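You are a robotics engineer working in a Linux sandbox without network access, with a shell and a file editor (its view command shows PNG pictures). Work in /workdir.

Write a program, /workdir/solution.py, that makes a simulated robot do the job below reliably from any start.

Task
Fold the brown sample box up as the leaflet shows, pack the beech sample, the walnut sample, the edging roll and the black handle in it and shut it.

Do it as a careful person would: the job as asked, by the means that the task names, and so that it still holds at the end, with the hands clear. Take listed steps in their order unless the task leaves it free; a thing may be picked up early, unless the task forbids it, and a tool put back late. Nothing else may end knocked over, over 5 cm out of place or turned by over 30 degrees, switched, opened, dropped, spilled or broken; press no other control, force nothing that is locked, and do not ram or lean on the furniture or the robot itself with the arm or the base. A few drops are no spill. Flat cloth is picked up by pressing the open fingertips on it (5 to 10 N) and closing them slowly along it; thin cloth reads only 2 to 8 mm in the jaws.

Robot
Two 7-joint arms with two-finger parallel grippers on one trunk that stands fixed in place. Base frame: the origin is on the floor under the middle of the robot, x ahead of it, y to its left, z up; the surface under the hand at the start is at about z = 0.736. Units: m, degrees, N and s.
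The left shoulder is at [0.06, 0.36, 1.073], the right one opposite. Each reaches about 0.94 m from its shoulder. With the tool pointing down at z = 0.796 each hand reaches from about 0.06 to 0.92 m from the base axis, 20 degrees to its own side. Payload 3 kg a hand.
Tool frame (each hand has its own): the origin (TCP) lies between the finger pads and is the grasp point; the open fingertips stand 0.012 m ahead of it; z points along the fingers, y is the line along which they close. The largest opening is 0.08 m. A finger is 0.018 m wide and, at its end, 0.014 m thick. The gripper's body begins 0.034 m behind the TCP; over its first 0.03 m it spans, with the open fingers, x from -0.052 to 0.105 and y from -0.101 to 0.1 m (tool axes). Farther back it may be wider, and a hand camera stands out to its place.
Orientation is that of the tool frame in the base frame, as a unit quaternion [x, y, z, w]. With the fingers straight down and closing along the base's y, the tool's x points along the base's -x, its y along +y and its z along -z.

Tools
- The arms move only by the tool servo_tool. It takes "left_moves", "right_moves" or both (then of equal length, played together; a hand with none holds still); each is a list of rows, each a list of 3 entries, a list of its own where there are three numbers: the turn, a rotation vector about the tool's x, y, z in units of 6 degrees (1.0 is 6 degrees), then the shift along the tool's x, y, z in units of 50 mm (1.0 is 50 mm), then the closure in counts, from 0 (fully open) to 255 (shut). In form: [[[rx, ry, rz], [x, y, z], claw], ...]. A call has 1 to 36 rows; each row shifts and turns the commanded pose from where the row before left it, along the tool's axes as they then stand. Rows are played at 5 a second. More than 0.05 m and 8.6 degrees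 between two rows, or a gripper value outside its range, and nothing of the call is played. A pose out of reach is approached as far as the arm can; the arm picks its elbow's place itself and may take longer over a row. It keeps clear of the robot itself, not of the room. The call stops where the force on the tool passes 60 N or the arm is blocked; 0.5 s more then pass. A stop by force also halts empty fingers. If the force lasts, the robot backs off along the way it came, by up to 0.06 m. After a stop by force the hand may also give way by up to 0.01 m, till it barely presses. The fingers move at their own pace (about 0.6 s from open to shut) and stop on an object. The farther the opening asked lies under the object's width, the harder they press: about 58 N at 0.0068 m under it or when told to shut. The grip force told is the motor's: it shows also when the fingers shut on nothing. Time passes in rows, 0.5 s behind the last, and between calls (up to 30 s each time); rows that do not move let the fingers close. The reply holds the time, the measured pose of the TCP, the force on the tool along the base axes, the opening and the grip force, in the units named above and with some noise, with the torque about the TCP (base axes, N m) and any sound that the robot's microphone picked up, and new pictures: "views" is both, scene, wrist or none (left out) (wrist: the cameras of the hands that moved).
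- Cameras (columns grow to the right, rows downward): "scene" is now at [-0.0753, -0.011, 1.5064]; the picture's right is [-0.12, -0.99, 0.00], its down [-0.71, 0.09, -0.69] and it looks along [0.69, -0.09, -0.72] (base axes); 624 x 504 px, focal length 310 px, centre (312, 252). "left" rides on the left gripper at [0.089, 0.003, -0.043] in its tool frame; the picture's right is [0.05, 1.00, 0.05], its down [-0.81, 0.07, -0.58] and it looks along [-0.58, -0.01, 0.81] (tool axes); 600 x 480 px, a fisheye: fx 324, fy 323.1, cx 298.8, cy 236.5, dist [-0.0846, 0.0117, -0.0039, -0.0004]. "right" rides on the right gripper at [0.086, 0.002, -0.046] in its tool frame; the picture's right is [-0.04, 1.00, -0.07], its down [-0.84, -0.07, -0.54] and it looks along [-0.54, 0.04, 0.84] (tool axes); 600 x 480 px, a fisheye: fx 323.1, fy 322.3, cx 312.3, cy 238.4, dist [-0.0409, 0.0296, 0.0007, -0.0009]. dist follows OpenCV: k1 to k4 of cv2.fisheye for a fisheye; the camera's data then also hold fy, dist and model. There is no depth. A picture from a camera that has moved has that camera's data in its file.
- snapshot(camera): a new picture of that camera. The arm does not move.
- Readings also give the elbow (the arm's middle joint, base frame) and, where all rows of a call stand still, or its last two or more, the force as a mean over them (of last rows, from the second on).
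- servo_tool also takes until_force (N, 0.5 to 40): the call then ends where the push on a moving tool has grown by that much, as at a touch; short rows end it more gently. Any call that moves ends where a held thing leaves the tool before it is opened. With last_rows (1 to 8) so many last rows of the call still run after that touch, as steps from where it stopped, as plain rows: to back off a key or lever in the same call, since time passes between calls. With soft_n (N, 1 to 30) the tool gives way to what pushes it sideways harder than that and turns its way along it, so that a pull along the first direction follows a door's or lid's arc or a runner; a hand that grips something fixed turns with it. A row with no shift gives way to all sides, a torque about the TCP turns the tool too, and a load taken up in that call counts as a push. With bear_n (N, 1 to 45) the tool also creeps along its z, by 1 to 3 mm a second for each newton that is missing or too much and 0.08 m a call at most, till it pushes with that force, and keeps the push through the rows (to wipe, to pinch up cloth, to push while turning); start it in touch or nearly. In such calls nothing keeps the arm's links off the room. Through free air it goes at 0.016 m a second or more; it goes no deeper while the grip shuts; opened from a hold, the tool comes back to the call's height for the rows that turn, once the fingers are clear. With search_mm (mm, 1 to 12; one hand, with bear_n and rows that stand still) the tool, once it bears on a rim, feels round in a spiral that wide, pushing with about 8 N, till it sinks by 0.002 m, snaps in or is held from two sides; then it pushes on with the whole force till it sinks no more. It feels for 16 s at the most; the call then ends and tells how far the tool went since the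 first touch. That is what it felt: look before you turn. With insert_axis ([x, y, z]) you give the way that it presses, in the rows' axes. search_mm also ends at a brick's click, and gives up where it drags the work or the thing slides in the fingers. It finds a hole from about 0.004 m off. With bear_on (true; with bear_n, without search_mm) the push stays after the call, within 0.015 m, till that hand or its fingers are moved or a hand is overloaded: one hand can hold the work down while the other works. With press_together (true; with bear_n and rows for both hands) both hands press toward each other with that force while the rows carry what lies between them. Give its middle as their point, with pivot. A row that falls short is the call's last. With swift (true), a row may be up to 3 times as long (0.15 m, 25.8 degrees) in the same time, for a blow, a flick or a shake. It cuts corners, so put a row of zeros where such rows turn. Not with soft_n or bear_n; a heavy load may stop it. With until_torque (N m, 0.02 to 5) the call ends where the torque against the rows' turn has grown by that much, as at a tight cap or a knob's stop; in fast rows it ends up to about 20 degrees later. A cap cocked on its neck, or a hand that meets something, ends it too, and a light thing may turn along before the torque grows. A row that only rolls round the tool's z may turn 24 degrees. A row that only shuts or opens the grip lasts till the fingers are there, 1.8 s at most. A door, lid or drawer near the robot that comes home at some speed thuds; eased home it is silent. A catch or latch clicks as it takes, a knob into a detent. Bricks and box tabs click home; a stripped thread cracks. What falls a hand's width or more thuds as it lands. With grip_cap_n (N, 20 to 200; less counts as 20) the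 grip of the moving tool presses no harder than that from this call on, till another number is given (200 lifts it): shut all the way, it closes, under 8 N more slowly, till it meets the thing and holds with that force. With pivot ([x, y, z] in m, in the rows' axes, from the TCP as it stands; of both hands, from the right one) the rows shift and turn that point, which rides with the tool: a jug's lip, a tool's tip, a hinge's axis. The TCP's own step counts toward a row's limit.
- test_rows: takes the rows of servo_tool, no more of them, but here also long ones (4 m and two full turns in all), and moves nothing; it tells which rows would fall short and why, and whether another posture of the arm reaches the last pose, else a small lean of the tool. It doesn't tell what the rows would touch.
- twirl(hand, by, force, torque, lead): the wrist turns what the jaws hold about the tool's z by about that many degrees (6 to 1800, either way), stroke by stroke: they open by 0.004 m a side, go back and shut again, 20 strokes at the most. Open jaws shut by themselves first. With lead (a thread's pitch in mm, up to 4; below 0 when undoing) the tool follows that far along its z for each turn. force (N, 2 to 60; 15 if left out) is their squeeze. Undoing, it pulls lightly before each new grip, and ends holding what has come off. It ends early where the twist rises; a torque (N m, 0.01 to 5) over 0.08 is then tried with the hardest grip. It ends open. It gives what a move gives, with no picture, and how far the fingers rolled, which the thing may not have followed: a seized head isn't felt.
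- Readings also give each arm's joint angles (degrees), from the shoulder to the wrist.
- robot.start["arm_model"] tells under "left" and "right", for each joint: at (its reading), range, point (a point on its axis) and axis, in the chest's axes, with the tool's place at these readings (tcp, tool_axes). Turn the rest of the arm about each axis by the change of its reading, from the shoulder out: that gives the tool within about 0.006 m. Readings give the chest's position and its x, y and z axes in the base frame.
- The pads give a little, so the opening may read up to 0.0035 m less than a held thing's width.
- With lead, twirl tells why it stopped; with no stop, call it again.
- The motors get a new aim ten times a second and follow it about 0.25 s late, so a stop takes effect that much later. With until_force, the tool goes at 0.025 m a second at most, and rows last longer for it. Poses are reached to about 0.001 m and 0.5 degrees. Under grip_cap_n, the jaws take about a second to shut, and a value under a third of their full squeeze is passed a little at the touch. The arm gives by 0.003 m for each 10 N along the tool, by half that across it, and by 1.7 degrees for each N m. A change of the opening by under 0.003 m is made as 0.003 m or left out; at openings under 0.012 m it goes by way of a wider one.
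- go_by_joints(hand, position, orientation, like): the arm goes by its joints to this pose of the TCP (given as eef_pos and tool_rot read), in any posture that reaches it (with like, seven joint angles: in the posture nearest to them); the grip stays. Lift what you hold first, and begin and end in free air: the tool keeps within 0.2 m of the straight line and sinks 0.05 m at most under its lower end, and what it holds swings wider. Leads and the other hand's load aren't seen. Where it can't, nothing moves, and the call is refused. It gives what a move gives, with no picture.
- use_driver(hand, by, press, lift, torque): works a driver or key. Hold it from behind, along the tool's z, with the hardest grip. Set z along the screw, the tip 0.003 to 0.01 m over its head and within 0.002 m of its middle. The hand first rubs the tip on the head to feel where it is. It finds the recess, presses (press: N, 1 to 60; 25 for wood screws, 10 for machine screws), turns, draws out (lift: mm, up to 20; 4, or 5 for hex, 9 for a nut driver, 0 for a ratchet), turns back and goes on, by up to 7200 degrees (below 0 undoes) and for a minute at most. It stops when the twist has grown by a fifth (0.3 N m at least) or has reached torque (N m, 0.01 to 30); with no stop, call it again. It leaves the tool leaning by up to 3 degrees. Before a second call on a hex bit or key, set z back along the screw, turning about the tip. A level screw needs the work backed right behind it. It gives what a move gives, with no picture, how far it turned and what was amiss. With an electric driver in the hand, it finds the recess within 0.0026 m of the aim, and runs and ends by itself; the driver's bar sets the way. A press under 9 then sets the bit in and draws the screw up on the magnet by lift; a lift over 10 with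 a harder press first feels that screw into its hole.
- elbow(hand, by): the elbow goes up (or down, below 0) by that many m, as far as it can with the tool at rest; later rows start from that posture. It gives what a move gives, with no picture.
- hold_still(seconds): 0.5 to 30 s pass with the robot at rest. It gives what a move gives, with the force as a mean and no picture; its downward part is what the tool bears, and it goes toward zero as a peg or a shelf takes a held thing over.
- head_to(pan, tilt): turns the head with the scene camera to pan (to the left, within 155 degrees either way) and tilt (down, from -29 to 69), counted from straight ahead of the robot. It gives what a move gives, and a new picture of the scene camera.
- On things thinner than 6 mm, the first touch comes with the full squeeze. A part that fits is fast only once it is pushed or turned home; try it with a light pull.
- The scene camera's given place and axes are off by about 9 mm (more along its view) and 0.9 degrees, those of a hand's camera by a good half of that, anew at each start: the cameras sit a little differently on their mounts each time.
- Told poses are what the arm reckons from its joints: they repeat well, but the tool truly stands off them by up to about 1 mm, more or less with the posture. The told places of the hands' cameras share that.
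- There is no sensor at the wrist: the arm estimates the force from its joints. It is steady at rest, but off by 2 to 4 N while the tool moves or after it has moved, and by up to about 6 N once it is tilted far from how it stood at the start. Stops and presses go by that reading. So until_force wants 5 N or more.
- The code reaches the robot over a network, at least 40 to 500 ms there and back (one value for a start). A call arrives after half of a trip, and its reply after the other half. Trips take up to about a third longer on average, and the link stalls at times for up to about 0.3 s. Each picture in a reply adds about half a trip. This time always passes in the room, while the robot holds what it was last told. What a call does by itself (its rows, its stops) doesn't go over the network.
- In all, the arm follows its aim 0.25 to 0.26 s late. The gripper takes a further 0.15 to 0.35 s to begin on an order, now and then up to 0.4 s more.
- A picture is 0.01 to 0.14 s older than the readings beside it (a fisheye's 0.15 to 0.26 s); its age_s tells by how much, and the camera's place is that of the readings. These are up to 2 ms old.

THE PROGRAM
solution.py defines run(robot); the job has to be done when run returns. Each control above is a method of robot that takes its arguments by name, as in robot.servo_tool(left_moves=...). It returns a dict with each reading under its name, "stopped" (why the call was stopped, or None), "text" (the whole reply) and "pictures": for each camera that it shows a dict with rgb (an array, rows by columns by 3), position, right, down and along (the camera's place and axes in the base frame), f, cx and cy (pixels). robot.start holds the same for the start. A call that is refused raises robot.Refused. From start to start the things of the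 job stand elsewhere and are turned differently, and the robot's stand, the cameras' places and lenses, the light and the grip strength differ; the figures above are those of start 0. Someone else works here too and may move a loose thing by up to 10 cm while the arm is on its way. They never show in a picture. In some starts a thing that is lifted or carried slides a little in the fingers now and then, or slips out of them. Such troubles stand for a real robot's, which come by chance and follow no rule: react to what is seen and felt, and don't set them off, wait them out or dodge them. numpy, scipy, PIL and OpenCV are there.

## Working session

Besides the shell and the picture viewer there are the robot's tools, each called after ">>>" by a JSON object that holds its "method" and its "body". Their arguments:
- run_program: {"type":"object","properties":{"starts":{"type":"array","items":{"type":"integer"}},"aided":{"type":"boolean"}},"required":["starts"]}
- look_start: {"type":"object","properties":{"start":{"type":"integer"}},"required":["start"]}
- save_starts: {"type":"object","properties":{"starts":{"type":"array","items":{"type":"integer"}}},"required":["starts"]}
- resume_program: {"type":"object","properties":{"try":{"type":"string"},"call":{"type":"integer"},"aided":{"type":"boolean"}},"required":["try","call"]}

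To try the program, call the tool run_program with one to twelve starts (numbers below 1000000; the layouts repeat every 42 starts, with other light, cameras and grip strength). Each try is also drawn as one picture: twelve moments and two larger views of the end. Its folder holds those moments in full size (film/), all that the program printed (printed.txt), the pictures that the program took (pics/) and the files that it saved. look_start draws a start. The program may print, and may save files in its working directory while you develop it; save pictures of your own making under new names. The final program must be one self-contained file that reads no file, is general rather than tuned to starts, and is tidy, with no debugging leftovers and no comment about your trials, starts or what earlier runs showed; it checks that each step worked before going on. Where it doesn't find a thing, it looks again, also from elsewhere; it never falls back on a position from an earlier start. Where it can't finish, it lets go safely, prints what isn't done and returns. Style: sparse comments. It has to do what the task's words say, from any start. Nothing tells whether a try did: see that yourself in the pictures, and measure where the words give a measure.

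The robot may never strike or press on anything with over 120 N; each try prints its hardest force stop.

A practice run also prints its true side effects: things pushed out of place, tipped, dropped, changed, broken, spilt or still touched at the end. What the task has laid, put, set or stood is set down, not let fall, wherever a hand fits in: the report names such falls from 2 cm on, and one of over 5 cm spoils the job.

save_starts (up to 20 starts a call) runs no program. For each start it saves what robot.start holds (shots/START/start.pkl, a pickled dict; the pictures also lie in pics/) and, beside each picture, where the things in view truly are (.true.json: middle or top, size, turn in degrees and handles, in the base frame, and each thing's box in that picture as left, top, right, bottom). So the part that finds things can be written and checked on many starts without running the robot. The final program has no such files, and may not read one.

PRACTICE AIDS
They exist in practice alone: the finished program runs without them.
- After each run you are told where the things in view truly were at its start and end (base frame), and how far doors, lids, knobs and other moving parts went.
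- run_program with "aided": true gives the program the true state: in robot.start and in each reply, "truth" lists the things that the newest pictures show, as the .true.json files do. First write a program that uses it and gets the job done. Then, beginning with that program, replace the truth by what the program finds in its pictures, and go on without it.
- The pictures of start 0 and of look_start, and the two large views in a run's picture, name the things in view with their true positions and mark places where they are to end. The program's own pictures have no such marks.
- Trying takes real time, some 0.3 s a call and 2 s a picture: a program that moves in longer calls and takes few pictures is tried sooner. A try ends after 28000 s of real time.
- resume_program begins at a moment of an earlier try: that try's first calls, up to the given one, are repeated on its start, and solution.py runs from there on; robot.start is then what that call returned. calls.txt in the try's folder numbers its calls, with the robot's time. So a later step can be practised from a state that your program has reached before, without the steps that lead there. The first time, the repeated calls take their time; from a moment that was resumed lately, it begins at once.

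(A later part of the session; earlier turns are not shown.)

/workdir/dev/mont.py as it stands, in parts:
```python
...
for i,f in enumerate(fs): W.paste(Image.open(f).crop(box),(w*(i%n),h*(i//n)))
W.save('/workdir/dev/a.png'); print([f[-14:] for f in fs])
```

>>> {"method": "run_program", "body": {"starts": [1010,1011,1012,1013,1014,1015,1016,1017,1018,1019]}}

```text
start 1010: the program ran to its end; ended at 1456 s after 697 calls; force stops 0; side effects: none; picture: runs/109_start1010/film.png
truly, at the start (base frame, m): brown sample box middle [0.607, 0.265, 0.737], turned 20.0 degrees; beech sample middle [0.786, -0.261, 0.744], turned -108.0 degrees; brown sample box inside top [0.606, 0.266, 0.738], turned 20.0 degrees; walnut sample middle [0.629, 0.001, 0.744], turned 92.0 degrees; edging roll middle [0.824, 0.033, 0.744], turned -38.0 degrees; black handle middle [0.606, -0.103, 0.741], turned 167.0 degrees; brown sample box left back ear middle [0.467, 0.327, 0.737], turned to 0.0 degrees (shut 90.0, open 0.0); brown sample box back wall middle [0.571, 0.365, 0.737], turned to -0.0 degrees (shut 90.0, open 0.0); brown sample box left side middle [0.502, 0.227, 0.737], turned to 0.0 degrees (shut 90.0, open 0.0); brown sample box left lid wing middle [0.441, 0.429, 0.737], turned to 0.0 degrees (shut 90.0, open 0.0); brown sample box lid middle [0.537, 0.46, 0.737], turned to 0.0 degrees (shut 90.0, open 0.0); brown sample box right back ear middle [0.676, 0.402, 0.737], turned to 0.0 degrees (shut 90.0, open 0.0); brown sample box right lid wing middle [0.631, 0.497, 0.737], turned to 0.0 degrees (shut 90.0, open 0.0); brown sample box right side middle [0.711, 0.302, 0.737], turned to 0.0 degrees (shut 90.0, open 0.0); brown sample box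 lid flap middle [0.505, 0.551, 0.737], turned to 0.0 degrees (shut 90.0, open 0.0); brown sample box left front ear middle [0.538, 0.126, 0.737], turned to -0.0 degrees (shut 90.0, open 0.0)
truly, at the end (base frame, m): brown sample box middle [0.545, 0.063, 0.737], turned 10.0 degrees; brown sample box inside top [0.545, 0.065, 0.738], turned 10.0 degrees; aerial coupler middle [0.582, -0.456, 0.754], turned -85.0 degrees; large grommet cover middle [0.653, -0.462, 0.753], turned -85.0 degrees; large grommet middle [0.738, -0.454, 0.75], turned -85.0 degrees
truly, parts that move: brown sample box left back ear turns from 90 (shut) to 0 (open) degrees: 0 at the start, -59.1 to 153.1 on the way, 89.5 at the end; brown sample box back wall turns from 90 (shut) to 0 (open) degrees: -0 at the start, -1.5 to 90.5 on the way, 87.4 at the end; brown sample box left side turns from 90 (shut) to 0 (open) degrees: 0 at the start, 0 to 154.8 on the way, 90.4 at the end; brown sample box left lid wing turns from 90 (shut) to 0 (open) degrees: 0 at the start, 0 to 154.1 on the way, 91.1 at the end; brown sample box lid turns from 90 (shut) to 0 (open) degrees: 0 at the start, -2.6 to 92.1 on the way, 92.1 at the end; brown sample box right back ear turns from 90 (shut) to 0 (open) degrees: 0 at the start, -51.3 to 153.3 on the way, 89.5 at the end; brown sample box right lid wing turns from 90 (shut) to 0 (open) degrees: 0 at the start, 0 to 156.1 on the way, 92.3 at the end; brown sample box right side turns from 90 (shut) to 0 (open) degrees: 0 at the start, 0 to 152.5 on the way, 91.5 at the end
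The box is folded, packed and shut.

start 1011: the program ran to its end; ended at 1178 s after 651 calls; force stops 0; side effects: none; picture: runs/109_start1011/film.png
truly, at the start (base frame, m): brown sample box middle [0.546, 0.1, 0.745], turned -14.0 degrees; beech sample middle [0.645, -0.274, 0.754], turned 6.0 degrees; brown sample box inside top [0.546, 0.102, 0.747], turned -14.0 degrees; walnut sample middle [0.691, -0.333, 0.754], turned -50.0 degrees; edging roll middle [0.67, -0.15, 0.753], turned -92.0 degrees; black handle middle [0.822, -0.26, 0.75], turned -165.0 degrees; brown sample box left side middle [0.438, 0.127, 0.745], turned to 0.0 degrees (shut 90.0, open 0.0); brown sample box left front ear middle [0.413, 0.022, 0.745], turned to -0.0 degrees (shut 90.0, open 0.0); brown sample box front wall middle [0.521, -0.003, 0.745], turned to -0.0 degrees (shut 90.0, open 0.0); brown sample box wall top middle [0.514, -0.03, 0.745], turned to -0.0 degrees (shut 90.0, open 0.0); brown sample box inner wall middle [0.507, -0.057, 0.745], turned to 0.0 degrees (shut 90.0, open 0.0); brown sample box left back ear middle [0.463, 0.229, 0.745], turned to 0.0 degrees (shut 90.0, open 0.0); brown sample box back wall middle [0.571, 0.203, 0.745], turned to -0.0 degrees (shut 90.0, open 0.0); brown sample box right side middle [0.654, 0.074, 0.745], turned to 0.0 degrees (shut 90.0, open 0.0); brown sample box right front ear middle [0.628, -0.031, 0.745], turned to -0.0 degrees (shut 90.0, open 0.0); brown sample box right back ear middle [0.679, 0.176, 0.745], turned to 0.0 degrees (shut 90.0, open 0.0)
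truly, at the end (base frame, m): aerial coupler middle [0.546, -0.586, 0.763], turned -87.0 degrees; large grommet cover middle [0.617, -0.595, 0.762], turned -87.0 degrees; large grommet middle [0.701, -0.59, 0.759], turned -87.0 degrees
truly, parts that move: brown sample box left side turns from 90 (shut) to 0 (open) degrees: 0 at the start, 0 to 152.8 on the way, 90.5 at the end; brown sample box left front ear turns from 90 (shut) to 0 (open) degrees: -0 at the start, -52.3 to 147.9 on the way, 89.6 at the end; brown sample box front wall turns from 90 (shut) to 0 (open) degrees: -0 at the start, -0 to 90.8 on the way, 89.4 at the end; brown sample box wall top turns from 90 (shut) to 0 (open) degrees: -0 at the start, -0 to 97.8 on the way, 90.4 at the end; brown sample box inner wall turns from 90 (shut) to 0 (open) degrees: 0 at the start, 0 to 108.9 on the way, 88.8 at the end; brown sample box left back ear turns from 90 (shut) to 0 (open) degrees: 0 at the start, -52.2 to 154.6 on the way, 89.5 at the end; brown sample box back wall turns from 90 (shut) to 0 (open) degrees: -0 at the start, -1.4 to 90.5 on the way, 87.4 at the end; brown sample box right side turns from 90 (shut) to 0 (open) degrees: 0 at the start, 0 to 155.6 on the way, 91.5 at the end
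The box is folded, packed and shut.

start 1012: the program ran to its end; ended at 1152 s after 664 calls; force stops 0; side effects: none; picture: runs/109_start1012/film.png
truly, at the start (base frame, m): brown sample box middle [0.558, 0.116, 0.736], turned 1.0 degrees; beech sample middle [0.639, -0.237, 0.744], turned 51.0 degrees; brown sample box inside top [0.558, 0.118, 0.738], turned 1.0 degrees; walnut sample middle [0.686, -0.139, 0.744], turned 39.0 degrees; edging roll middle [0.759, -0.167, 0.744], turned 74.0 degrees; black handle middle [0.851, -0.031, 0.741], turned -106.0 degrees; brown sample box left side middle [0.446, 0.114, 0.736], turned to 0.0 degrees (shut 90.0, open 0.0); brown sample box back wall middle [0.555, 0.222, 0.736], turned to -0.0 degrees (shut 90.0, open 0.0); brown sample box left back ear middle [0.444, 0.22, 0.736], turned to 0.0 degrees (shut 90.0, open 0.0); brown sample box front wall middle [0.56, 0.01, 0.736], turned to -0.0 degrees (shut 90.0, open 0.0); brown sample box left front ear middle [0.449, 0.006, 0.736], turned to -0.0 degrees (shut 90.0, open 0.0); brown sample box right side middle [0.669, 0.118, 0.736], turned to 0.0 degrees (shut 90.0, open 0.0); brown sample box wall top middle [0.56, -0.018, 0.736], turned to -0.0 degrees (shut 90.0, open 0.0); brown sample box right back ear middle [0.666, 0.224, 0.736], turned to 0.0 degrees (shut 90.0, open 0.0); brown sample box lid middle [0.553, 0.323, 0.736], turned to 0.0 degrees (shut 90.0, open 0.0); brown sample box left lid wing middle [0.452, 0.324, 0.736], turned to 0.0 degrees (shut 90.0, open 0.0)
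truly, at the end (base frame, m): brown sample box inside top [0.544, 0.065, 0.738], turned 10.0 degrees; aerial coupler middle [0.544, -0.498, 0.754], turned -87.0 degrees; large grommet cover middle [0.615, -0.507, 0.753], turned -87.0 degrees; large grommet middle [0.7, -0.502, 0.75], turned -87.0 degrees
truly, parts that move: brown sample box left side turns from 90 (shut) to 0 (open) degrees: 0 at the start, 0 to 153.8 on the way, 90.7 at the end; brown sample box back wall turns from 90 (shut) to 0 (open) degrees: -0 at the start, -1.3 to 90.5 on the way, 87.4 at the end; brown sample box left back ear turns from 90 (shut) to 0 (open) degrees: 0 at the start, -55.6 to 152.1 on the way, 89.5 at the end; brown sample box front wall turns from 90 (shut) to 0 (open) degrees: -0 at the start, -1.7 to 90.9 on the way, 89.4 at the end; brown sample box left front ear turns from 90 (shut) to 0 (open) degrees: -0 at the start, -55.6 to 147.5 on the way, 89.6 at the end; brown sample box right side turns from 90 (shut) to 0 (open) degrees: 0 at the start, 0 to 153.2 on the way, 91.3 at the end; brown sample box wall top turns from 90 (shut) to 0 (open) degrees: -0 at the start, -0.1 to 97.9 on the way, 90 at the end; brown sample box right back ear turns from 90 (shut) to 0 (open) degrees: 0 at the start, -53.5 to 152.8 on the way, 89.5 at the end
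The box is folded, packed and shut.

start 1013: the program ran to its end; ended at 1334 s after 609 calls; force stops 0; side effects: none; picture: runs/109_start1013/film.png
truly, at the start (base frame, m): brown sample box middle [0.59, 0.085, 0.745], turned 146.0 degrees; beech sample middle [0.687, -0.238, 0.753], turned 99.0 degrees; brown sample box inside top [0.589, 0.083, 0.747], turned 146.0 degrees; walnut sample middle [0.804, -0.153, 0.753], turned -75.0 degrees; edging roll middle [0.631, -0.322, 0.754], turned -63.0 degrees; black handle middle [0.743, -0.371, 0.75], turned 132.0 degrees; brown sample box front wall middle [0.65, 0.172, 0.745], turned to -0.0 degrees (shut 90.0, open 0.0); brown sample box wall top middle [0.665, 0.195, 0.745], turned to -0.0 degrees (shut 90.0, open 0.0); brown sample box right front ear middle [0.559, 0.236, 0.745], turned to -0.0 degrees (shut 90.0, open 0.0); brown sample box right side middle [0.498, 0.148, 0.745], turned to 0.0 degrees (shut 90.0, open 0.0); brown sample box inner wall middle [0.681, 0.218, 0.745], turned to 0.0 degrees (shut 90.0, open 0.0); brown sample box left front ear middle [0.742, 0.111, 0.745], turned to -0.0 degrees (shut 90.0, open 0.0); brown sample box lid flap middle [0.418, -0.166, 0.745], turned to 0.0 degrees (shut 90.0, open 0.0); brown sample box left side middle [0.681, 0.022, 0.745], turned to 0.0 degrees (shut 90.0, open 0.0); aerial coupler middle [0.522, -0.567, 0.762], turned -95.0 degrees; brown sample box left lid wing middle [0.554, -0.146, 0.745], turned to 0.0 degrees (shut 90.0, open 0.0)
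truly, at the end (base frame, m): brown sample box middle [0.549, 0.066, 0.745], turned 10.0 degrees; aerial coupler middle [0.522, -0.567, 0.762], turned -95.0 degrees; large grommet cover middle [0.59, -0.585, 0.761], turned -95.0 degrees; large grommet middle [0.675, -0.592, 0.758], turned -95.0 degrees
truly, parts that move: brown sample box front wall turns from 90 (shut) to 0 (open) degrees: -0 at the start, -0 to 90.8 on the way, 89.4 at the end; brown sample box wall top turns from 90 (shut) to 0 (open) degrees: -0 at the start, -0 to 98 on the way, 90.3 at the end; brown sample box right front ear turns from 90 (shut) to 0 (open) degrees: -0 at the start, -54.1 to 147.6 on the way, 89.6 at the end; brown sample box right side turns from 90 (shut) to 0 (open) degrees: 0 at the start, 0 to 153.3 on the way, 91.5 at the end; brown sample box inner wall turns from 90 (shut) to 0 (open) degrees: 0 at the start, 0 to 110.2 on the way, 88.9 at the end; brown sample box left front ear turns from 90 (shut) to 0 (open) degrees: -0 at the start, -48 to 150.5 on the way, 89.6 at the end; brown sample box lid flap turns from 90 (shut) to 0 (open) degrees: 0 at the start, -0.4 to 104.1 on the way, 87 at the end; brown sample box left side turns from 90 (shut) to 0 (open) degrees: 0 at the start, 0 to 151.7 on the way, 90.4 at the end
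The box is folded, packed and shut.

start 1014: the program ran to its end; ended at 1158 s after 659 calls; force stops 0; side effects: none; picture: runs/109_start1014/film.png
truly, at the start (base frame, m): brown sample box middle [0.676, 0.177, 0.738], turned 33.0 degrees; beech sample middle [0.817, -0.293, 0.745], turned 107.0 degrees; brown sample box inside top [0.675, 0.178, 0.74], turned 33.0 degrees; walnut sample middle [0.562, -0.114, 0.745], turned 150.0 degrees; edging roll middle [0.767, -0.17, 0.747], turned 13.0 degrees; black handle middle [0.481, -0.233, 0.743], turned -88.0 degrees; brown sample box back wall middle [0.618, 0.266, 0.738], turned to -0.0 degrees (shut 90.0, open 0.0); brown sample box left back ear middle [0.525, 0.205, 0.738], turned to 0.0 degrees (shut 90.0, open 0.0); brown sample box lid middle [0.563, 0.351, 0.738], turned to 0.0 degrees (shut 90.0, open 0.0); brown sample box left lid wing middle [0.477, 0.298, 0.738], turned to 0.0 degrees (shut 90.0, open 0.0); brown sample box left side middle [0.583, 0.116, 0.738], turned to 0.0 degrees (shut 90.0, open 0.0); brown sample box right back ear middle [0.711, 0.326, 0.738], turned to 0.0 degrees (shut 90.0, open 0.0); brown sample box right lid wing middle [0.646, 0.408, 0.738], turned to 0.0 degrees (shut 90.0, open 0.0); brown sample box right side middle [0.769, 0.238, 0.738], turned to 0.0 degrees (shut 90.0, open 0.0); brown sample box lid flap middle [0.51, 0.431, 0.738], turned to 0.0 degrees (shut 90.0, open 0.0); brown sample box front wall middle [0.734, 0.088, 0.738], turned to -0.0 degrees (shut 90.0, open 0.0)
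truly, at the end (base frame, m): brown sample box middle [0.544, 0.062, 0.738], turned 10.0 degrees; brown sample box inside top [0.544, 0.063, 0.74], turned 10.0 degrees; aerial coupler middle [0.476, -0.541, 0.756], turned -96.0 degrees; large grommet cover middle [0.545, -0.561, 0.755], turned -96.0 degrees; large grommet middle [0.629, -0.57, 0.752], turned -96.0 degrees
truly, parts that move: brown sample box back wall turns from 90 (shut) to 0 (open) degrees: -0 at the start, -1.4 to 90.5 on the way, 87.4 at the end; brown sample box left back ear turns from 90 (shut) to 0 (open) degrees: 0 at the start, -58.1 to 154.9 on the way, 89.5 at the end; brown sample box lid turns from 90 (shut) to 0 (open) degrees: 0 at the start, -1.1 to 92 on the way, 92 at the end; brown sample box left lid wing turns from 90 (shut) to 0 (open) degrees: 0 at the start, 0 to 156 on the way, 92 at the end; brown sample box left side turns from 90 (shut) to 0 (open) degrees: 0 at the start, 0 to 154.5 on the way, 90.8 at the end; brown sample box right back ear turns from 90 (shut) to 0 (open) degrees: 0 at the start, -45 to 153.8 on the way, 89.5 at the end; brown sample box right lid wing turns from 90 (shut) to 0 (open) degrees: 0 at the start, 0 to 154.2 on the way, 91.1 at the end; brown sample box right side turns from 90 (shut) to 0 (open) degrees: 0 at the start, 0 to 150.9 on the way, 91.4 at the end
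The box is folded, packed and shut.

start 1015: the program ran to its end; ended at 1146 s after 655 calls; force stops 0; side effects: none; picture: runs/109_start1015/film.png
truly, at the start (base frame, m): brown sample box middle [0.569, 0.203, 0.751], turned 99.0 degrees; beech sample middle [0.769, -0.117, 0.759], turned -88.0 degrees; brown sample box inside top [0.567, 0.203, 0.752], turned 99.0 degrees; walnut sample middle [0.618, -0.124, 0.759], turned -23.0 degrees; edging roll middle [0.514, -0.207, 0.759], turned 138.0 degrees; black handle middle [0.734, -0.243, 0.756], turned 36.0 degrees; brown sample box front wall middle [0.674, 0.22, 0.751], turned to -0.0 degrees (shut 90.0, open 0.0); brown sample box wall top middle [0.701, 0.225, 0.751], turned to -0.0 degrees (shut 90.0, open 0.0); brown sample box inner wall middle [0.728, 0.229, 0.751], turned to 0.0 degrees (shut 90.0, open 0.0); brown sample box left front ear middle [0.693, 0.111, 0.751], turned to -0.0 degrees (shut 90.0, open 0.0); brown sample box left side middle [0.587, 0.093, 0.751], turned to 0.0 degrees (shut 90.0, open 0.0); brown sample box right front ear middle [0.657, 0.33, 0.751], turned to -0.0 degrees (shut 90.0, open 0.0); brown sample box right side middle [0.551, 0.313, 0.751], turned to 0.0 degrees (shut 90.0, open 0.0); brown sample box back wall middle [0.464, 0.186, 0.751], turned to -0.0 degrees (shut 90.0, open 0.0); brown sample box left back ear middle [0.482, 0.077, 0.751], turned to 0.0 degrees (shut 90.0, open 0.0); brown sample box right back ear middle [0.446, 0.296, 0.751], turned to 0.0 degrees (shut 90.0, open 0.0)
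truly, at the end (base frame, m): aerial coupler middle [0.444, -0.504, 0.768], turned -97.0 degrees; large grommet cover middle [0.512, -0.524, 0.767], turned -97.0 degrees; large grommet middle [0.596, -0.533, 0.764], turned -97.0 degrees
truly, parts that move: brown sample box front wall turns from 90 (shut) to 0 (open) degrees: -0 at the start, -0 to 91 on the way, 89.4 at the end; brown sample box wall top turns from 90 (shut) to 0 (open) degrees: -0 at the start, -0 to 97.6 on the way, 90.1 at the end; brown sample box inner wall turns from 90 (shut) to 0 (open) degrees: 0 at the start, 0 to 110.9 on the way, 89.1 at the end; brown sample box left front ear turns from 90 (shut) to 0 (open) degrees: -0 at the start, -57.4 to 150.7 on the way, 89.6 at the end; brown sample box left side turns from 90 (shut) to 0 (open) degrees: 0 at the start, 0 to 154.3 on the way, 90.5 at the end; brown sample box right front ear turns from 90 (shut) to 0 (open) degrees: -0 at the start, -51.2 to 150.2 on the way, 89.6 at the end; brown sample box right side turns from 90 (shut) to 0 (open) degrees: 0 at the start, 0 to 152.5 on the way, 91.5 at the end; brown sample box back wall turns from 90 (shut) to 0 (open) degrees: -0 at the start, -1.3 to 90.5 on the way, 87.4 at the end
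The box is folded, packed and shut.

start 1016: the program ran to its end; ended at 1136 s after 671 calls; force stops 0; side effects: none; picture: runs/109_start1016/film.png
truly, at the start (base frame, m): brown sample box middle [0.557, 0.146, 0.74], turned -15.0 degrees; beech sample middle [0.469, -0.07, 0.748], turned -36.0 degrees; brown sample box inside top [0.558, 0.147, 0.741], turned -15.0 degrees; walnut sample middle [0.768, 0.04, 0.748], turned 175.0 degrees; edging roll middle [0.647, -0.162, 0.748], turned 7.0 degrees; black handle middle [0.862, -0.009, 0.744], turned 60.0 degrees; brown sample box back wall middle [0.586, 0.248, 0.74], turned to -0.0 degrees (shut 90.0, open 0.0); brown sample box left back ear middle [0.478, 0.277, 0.74], turned to 0.0 degrees (shut 90.0, open 0.0); brown sample box lid middle [0.612, 0.346, 0.74], turned to 0.0 degrees (shut 90.0, open 0.0); brown sample box left lid wing middle [0.516, 0.375, 0.74], turned to 0.0 degrees (shut 90.0, open 0.0); brown sample box left side middle [0.45, 0.175, 0.74], turned to 0.0 degrees (shut 90.0, open 0.0); brown sample box right back ear middle [0.692, 0.218, 0.74], turned to 0.0 degrees (shut 90.0, open 0.0); brown sample box right lid wing middle [0.711, 0.322, 0.74], turned to 0.0 degrees (shut 90.0, open 0.0); brown sample box lid flap middle [0.638, 0.438, 0.74], turned to 0.0 degrees (shut 90.0, open 0.0); brown sample box right side middle [0.664, 0.116, 0.74], turned to 0.0 degrees (shut 90.0, open 0.0); aerial coupler middle [0.499, -0.431, 0.757], turned -91.0 degrees
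truly, at the end (base frame, m): brown sample box inside top [0.544, 0.067, 0.741], turned 10.0 degrees; aerial coupler middle [0.499, -0.431, 0.757], turned -91.0 degrees; large grommet cover middle [0.569, -0.444, 0.756], turned -91.0 degrees; large grommet middle [0.654, -0.445, 0.753], turned -91.0 degrees
truly, parts that move: brown sample box back wall turns from 90 (shut) to 0 (open) degrees: -0 at the start, -1.3 to 90.5 on the way, 87.4 at the end; brown sample box left back ear turns from 90 (shut) to 0 (open) degrees: 0 at the start, -48.4 to 153.8 on the way, 89.5 at the end; brown sample box lid turns from 90 (shut) to 0 (open) degrees: 0 at the start, -2.7 to 92.4 on the way, 92.4 at the end; brown sample box left lid wing turns from 90 (shut) to 0 (open) degrees: 0 at the start, 0 to 154.5 on the way, 90.9 at the end; brown sample box left side turns from 90 (shut) to 0 (open) degrees: 0 at the start, 0 to 151.8 on the way, 90.7 at the end; brown sample box right back ear turns from 90 (shut) to 0 (open) degrees: 0 at the start, -53.6 to 155.5 on the way, 89.5 at the end; brown sample box right lid wing turns from 90 (shut) to 0 (open) degrees: 0 at the start, 0 to 155.3 on the way, 91.6 at the end; brown sample box lid flap turns from 90 (shut) to 0 (open) degrees: 0 at the start, 0 to 105.9 on the way, 87.2 at the end
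The box is folded, packed and shut.

start 1017: the program ran to its end; ended at 1404 s after 676 calls; force stops 0; side effects: none; picture: runs/109_start1017/film.png
truly, at the start (base frame, m): brown sample box middle [0.645, 0.31, 0.744], turned 20.0 degrees; beech sample middle [0.509, -0.046, 0.752], turned -12.0 degrees; brown sample box inside top [0.644, 0.312, 0.745], turned 20.0 degrees; walnut sample middle [0.672, -0.044, 0.752], turned -61.0 degrees; edging roll middle [0.493, 0.079, 0.751], turned 45.0 degrees; black handle middle [0.738, -0.127, 0.748], turned -166.0 degrees; brown sample box back wall middle [0.608, 0.41, 0.744], turned to -0.0 degrees (shut 90.0, open 0.0); brown sample box left back ear middle [0.504, 0.371, 0.744], turned to 0.0 degrees (shut 90.0, open 0.0); brown sample box left side middle [0.54, 0.271, 0.744], turned to 0.0 degrees (shut 90.0, open 0.0); brown sample box lid middle [0.572, 0.504, 0.744], turned to 0.0 degrees (shut 90.0, open 0.0); brown sample box left lid wing middle [0.477, 0.472, 0.744], turned to 0.0 degrees (shut 90.0, open 0.0); brown sample box right back ear middle [0.712, 0.448, 0.744], turned to 0.0 degrees (shut 90.0, open 0.0); brown sample box right side middle [0.749, 0.349, 0.744], turned to 0.0 degrees (shut 90.0, open 0.0); brown sample box front wall middle [0.682, 0.21, 0.744], turned to -0.0 degrees (shut 90.0, open 0.0); brown sample box left front ear middle [0.578, 0.171, 0.744], turned to -0.0 degrees (shut 90.0, open 0.0); brown sample box right lid wing middle [0.666, 0.542, 0.744], turned to 0.0 degrees (shut 90.0, open 0.0)
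truly, at the end (base frame, m): brown sample box inside top [0.546, 0.065, 0.745], turned 10.0 degrees; aerial coupler middle [0.578, -0.41, 0.761], turned -84.0 degrees; large grommet cover middle [0.649, -0.415, 0.76], turned -84.0 degrees; large grommet middle [0.734, -0.406, 0.757], turned -84.0 degrees
truly, parts that move: brown sample box back wall turns from 90 (shut) to 0 (open) degrees: -0 at the start, -1.4 to 90.5 on the way, 87.4 at the end; brown sample box left back ear turns from 90 (shut) to 0 (open) degrees: 0 at the start, -52.1 to 154.5 on the way, 89.5 at the end; brown sample box left side turns from 90 (shut) to 0 (open) degrees: 0 at the start, 0 to 152.8 on the way, 90.5 at the end; brown sample box lid turns from 90 (shut) to 0 (open) degrees: 0 at the start, -1.5 to 92.5 on the way, 92.5 at the end; brown sample box left lid wing turns from 90 (shut) to 0 (open) degrees: 0 at the start, 0 to 155.2 on the way, 91.9 at the end; brown sample box right back ear turns from 90 (shut) to 0 (open) degrees: 0 at the start, -52.9 to 155.2 on the way, 89.5 at the end; brown sample box right side turns from 90 (shut) to 0 (open) degrees: 0 at the start, 0 to 153 on the way, 91.3 at the end; brown sample box front wall turns from 90 (shut) to 0 (open) degrees: -0 at the start, -1.2 to 90.9 on the way, 89.4 at the end
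The box is folded, packed and shut.

start 1018: the program ran to its end; ended at 1178 s after 627 calls; force stops 0; side effects: none; picture: runs/109_start1018/film.png
truly, at the start (base frame, m): brown sample box middle [0.609, 0.01, 0.744], turned -3.0 degrees; beech sample middle [0.834, -0.131, 0.751], turned 177.0 degrees; brown sample box inside top [0.609, 0.011, 0.746], turned -3.0 degrees; walnut sample middle [0.712, -0.248, 0.751], turned 11.0 degrees; edging roll middle [0.826, -0.275, 0.752], turned -170.0 degrees; black handle middle [0.582, -0.337, 0.749], turned 31.0 degrees; brown sample box back wall middle [0.615, 0.116, 0.744], turned to -0.0 degrees (shut 90.0, open 0.0); brown sample box right back ear middle [0.726, 0.109, 0.744], turned to 0.0 degrees (shut 90.0, open 0.0); brown sample box lid middle [0.621, 0.217, 0.744], turned to 0.0 degrees (shut 90.0, open 0.0); brown sample box right lid wing middle [0.722, 0.214, 0.744], turned to 0.0 degrees (shut 90.0, open 0.0); leaflet middle [0.893, 0.182, 0.875], turned -82.0 degrees; brown sample box left back ear middle [0.504, 0.121, 0.744], turned to 0.0 degrees (shut 90.0, open 0.0); brown sample box right side middle [0.72, 0.004, 0.744], turned to 0.0 degrees (shut 90.0, open 0.0); brown sample box left lid wing middle [0.52, 0.225, 0.744], turned to 0.0 degrees (shut 90.0, open 0.0); brown sample box inner wall middle [0.601, -0.152, 0.744], turned to 0.0 degrees (shut 90.0, open 0.0); brown sample box left side middle [0.498, 0.016, 0.744], turned to 0.0 degrees (shut 90.0, open 0.0)
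truly, at the end (base frame, m): brown sample box middle [0.546, 0.064, 0.744], turned 10.0 degrees; brown sample box inside top [0.546, 0.066, 0.746], turned 10.0 degrees; aerial coupler middle [0.579, -0.578, 0.761], turned -85.0 degrees; large grommet cover middle [0.65, -0.584, 0.76], turned -85.0 degrees; large grommet middle [0.734, -0.576, 0.757], turned -85.0 degrees
truly, parts that move: brown sample box back wall turns from 90 (shut) to 0 (open) degrees: -0 at the start, -1.4 to 90.5 on the way, 87.4 at the end; brown sample box right back ear turns from 90 (shut) to 0 (open) degrees: 0 at the start, -53 to 154.4 on the way, 89.5 at the end; brown sample box lid turns from 90 (shut) to 0 (open) degrees: 0 at the start, -2.5 to 92.8 on the way, 92.8 at the end; brown sample box right lid wing turns from 90 (shut) to 0 (open) degrees: 0 at the start, 0 to 155.8 on the way, 92.1 at the end; brown sample box left back ear turns from 90 (shut) to 0 (open) degrees: 0 at the start, -58.9 to 155.1 on the way, 89.5 at the end; brown sample box right side turns from 90 (shut) to 0 (open) degrees: 0 at the start, 0 to 153 on the way, 91.5 at the end; brown sample box left lid wing turns from 90 (shut) to 0 (open) degrees: 0 at the start, 0 to 154.5 on the way, 91.2 at the end; brown sample box inner wall turns from 90 (shut) to 0 (open) degrees: 0 at the start, 0 to 109.4 on the way, 89.2 at the end
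The box is folded, packed and shut.

start 1019: the program ran to its end; ended at 1214 s after 672 calls; force stops 0; side effects: none; picture: runs/109_start1019/film.png
truly, at the start (base frame, m): brown sample box middle [0.554, 0.129, 0.743], turned 43.0 degrees; beech sample middle [0.719, -0.056, 0.751], turned 120.0 degrees; brown sample box inside top [0.553, 0.131, 0.745], turned 43.0 degrees; walnut sample middle [0.72, -0.28, 0.751], turned 1.0 degrees; edging roll middle [0.508, -0.219, 0.751], turned -124.0 degrees; black handle middle [0.536, -0.102, 0.748], turned 155.0 degrees; brown sample box back wall middle [0.482, 0.207, 0.743], turned to -0.0 degrees (shut 90.0, open 0.0); brown sample box right back ear middle [0.563, 0.282, 0.743], turned to 0.0 degrees (shut 90.0, open 0.0); brown sample box right side middle [0.636, 0.205, 0.743], turned to 0.0 degrees (shut 90.0, open 0.0); brown sample box lid middle [0.413, 0.281, 0.743], turned to 0.0 degrees (shut 90.0, open 0.0); brown sample box right lid wing middle [0.485, 0.352, 0.743], turned to 0.0 degrees (shut 90.0, open 0.0); brown sample box left back ear middle [0.401, 0.131, 0.743], turned to 0.0 degrees (shut 90.0, open 0.0); brown sample box left side middle [0.473, 0.054, 0.743], turned to 0.0 degrees (shut 90.0, open 0.0); brown sample box left lid wing middle [0.337, 0.215, 0.743], turned to 0.0 degrees (shut 90.0, open 0.0); brown sample box left front ear middle [0.546, -0.025, 0.743], turned to -0.0 degrees (shut 90.0, open 0.0); brown sample box front wall middle [0.627, 0.052, 0.743], turned to -0.0 degrees (shut 90.0, open 0.0)
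truly, at the end (base frame, m): brown sample box middle [0.544, 0.064, 0.743], turned 9.0 degrees; aerial coupler middle [0.594, -0.509, 0.761], turned -86.0 degrees; large grommet cover middle [0.665, -0.515, 0.76], turned -86.0 degrees; large grommet middle [0.75, -0.509, 0.757], turned -86.0 degrees
truly, parts that move: brown sample box back wall turns from 90 (shut) to 0 (open) degrees: -0 at the start, -1.3 to 90.5 on the way, 87.3 at the end; brown sample box right back ear turns from 90 (shut) to 0 (open) degrees: 0 at the start, -49.7 to 153 on the way, 89.5 at the end; brown sample box right side turns from 90 (shut) to 0 (open) degrees: 0 at the start, 0 to 152.1 on the way, 91.5 at the end; brown sample box lid turns from 90 (shut) to 0 (open) degrees: 0 at the start, -2.2 to 91.7 on the way, 91.7 at the end; brown sample box right lid wing turns from 90 (shut) to 0 (open) degrees: 0 at the start, 0 to 154.3 on the way, 91.1 at the end; brown sample box left back ear turns from 90 (shut) to 0 (open) degrees: 0 at the start, -59.7 to 152.4 on the way, 89.4 at the end; brown sample box left side turns from 90 (shut) to 0 (open) degrees: 0 at the start, 0 to 155 on the way, 90.2 at the end; brown sample box left lid wing turns from 90 (shut) to 0 (open) degrees: 0 at the start, 0 to 154.8 on the way, 91.2 at the end
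The box is folded, packed and shut.
```

```bash
cd /workdir && ls runs/109_start1010 runs/109_start1010/film; ls runs/109_start1010/pics | tail -8; python3 - <<'EOF'
import cv2,glob,numpy as np
print(cv2.imread('/workdir/runs/109_start1010/film.png').shape)
A=[];B=[]
for s in range(1010,1020):
    fs=sorted(glob.glob(f'/workdir/runs/109_start{s}/pics/*_right.png'))
    for L,f in ((A,fs[-2]),(B,fs[-1])):
        im=cv2.resize(cv2.imread(f),(380,304)); cv2.putText(im,f'{s} {f[-13:-10]}',(4,16),0,0.55,(0,255,255),1); L.append(im)
cv2.imwrite('/workdir/dev/a.png',np.vstack([np.hstack(A[:5]),np.hstack(B[:5]),np.hstack(A[5:]),np.hstack(B[5:])]))
EOF
head -5 runs/109_start1010/calls.txt; cat runs/109_start*/calls.txt | awk '{print $4,$5,$6,$7,$8}' | sort | uniq -c
```

```text
runs/109_start1010:
calls.txt
film
film.png
pics
printed.txt
solution.py

runs/109_start1010/film:
00_0s.png
01_30s.png
02_83s.png
03_137s.png
04_227s.png
05_322s.png
06_498s.png
07_688s.png
08_851s.png
09_1009s.png
10_1247s.png
11_1456s.png
706_right.json
706_right.png
721_right.json
721_right.png
723_right.json
723_right.png
755_right.json
755_right.png
(1000, 1280, 3)
1 2.7 s servo_tool
2 4.2 s head_to
3 5.8 s hold_still
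4 6.2 s snapshot
5 9.4 s servo_tool
    262 go_by_joints    
     10 head_to    
    972 hold_still    
   4545 servo_tool    
    792 snapshot    
```

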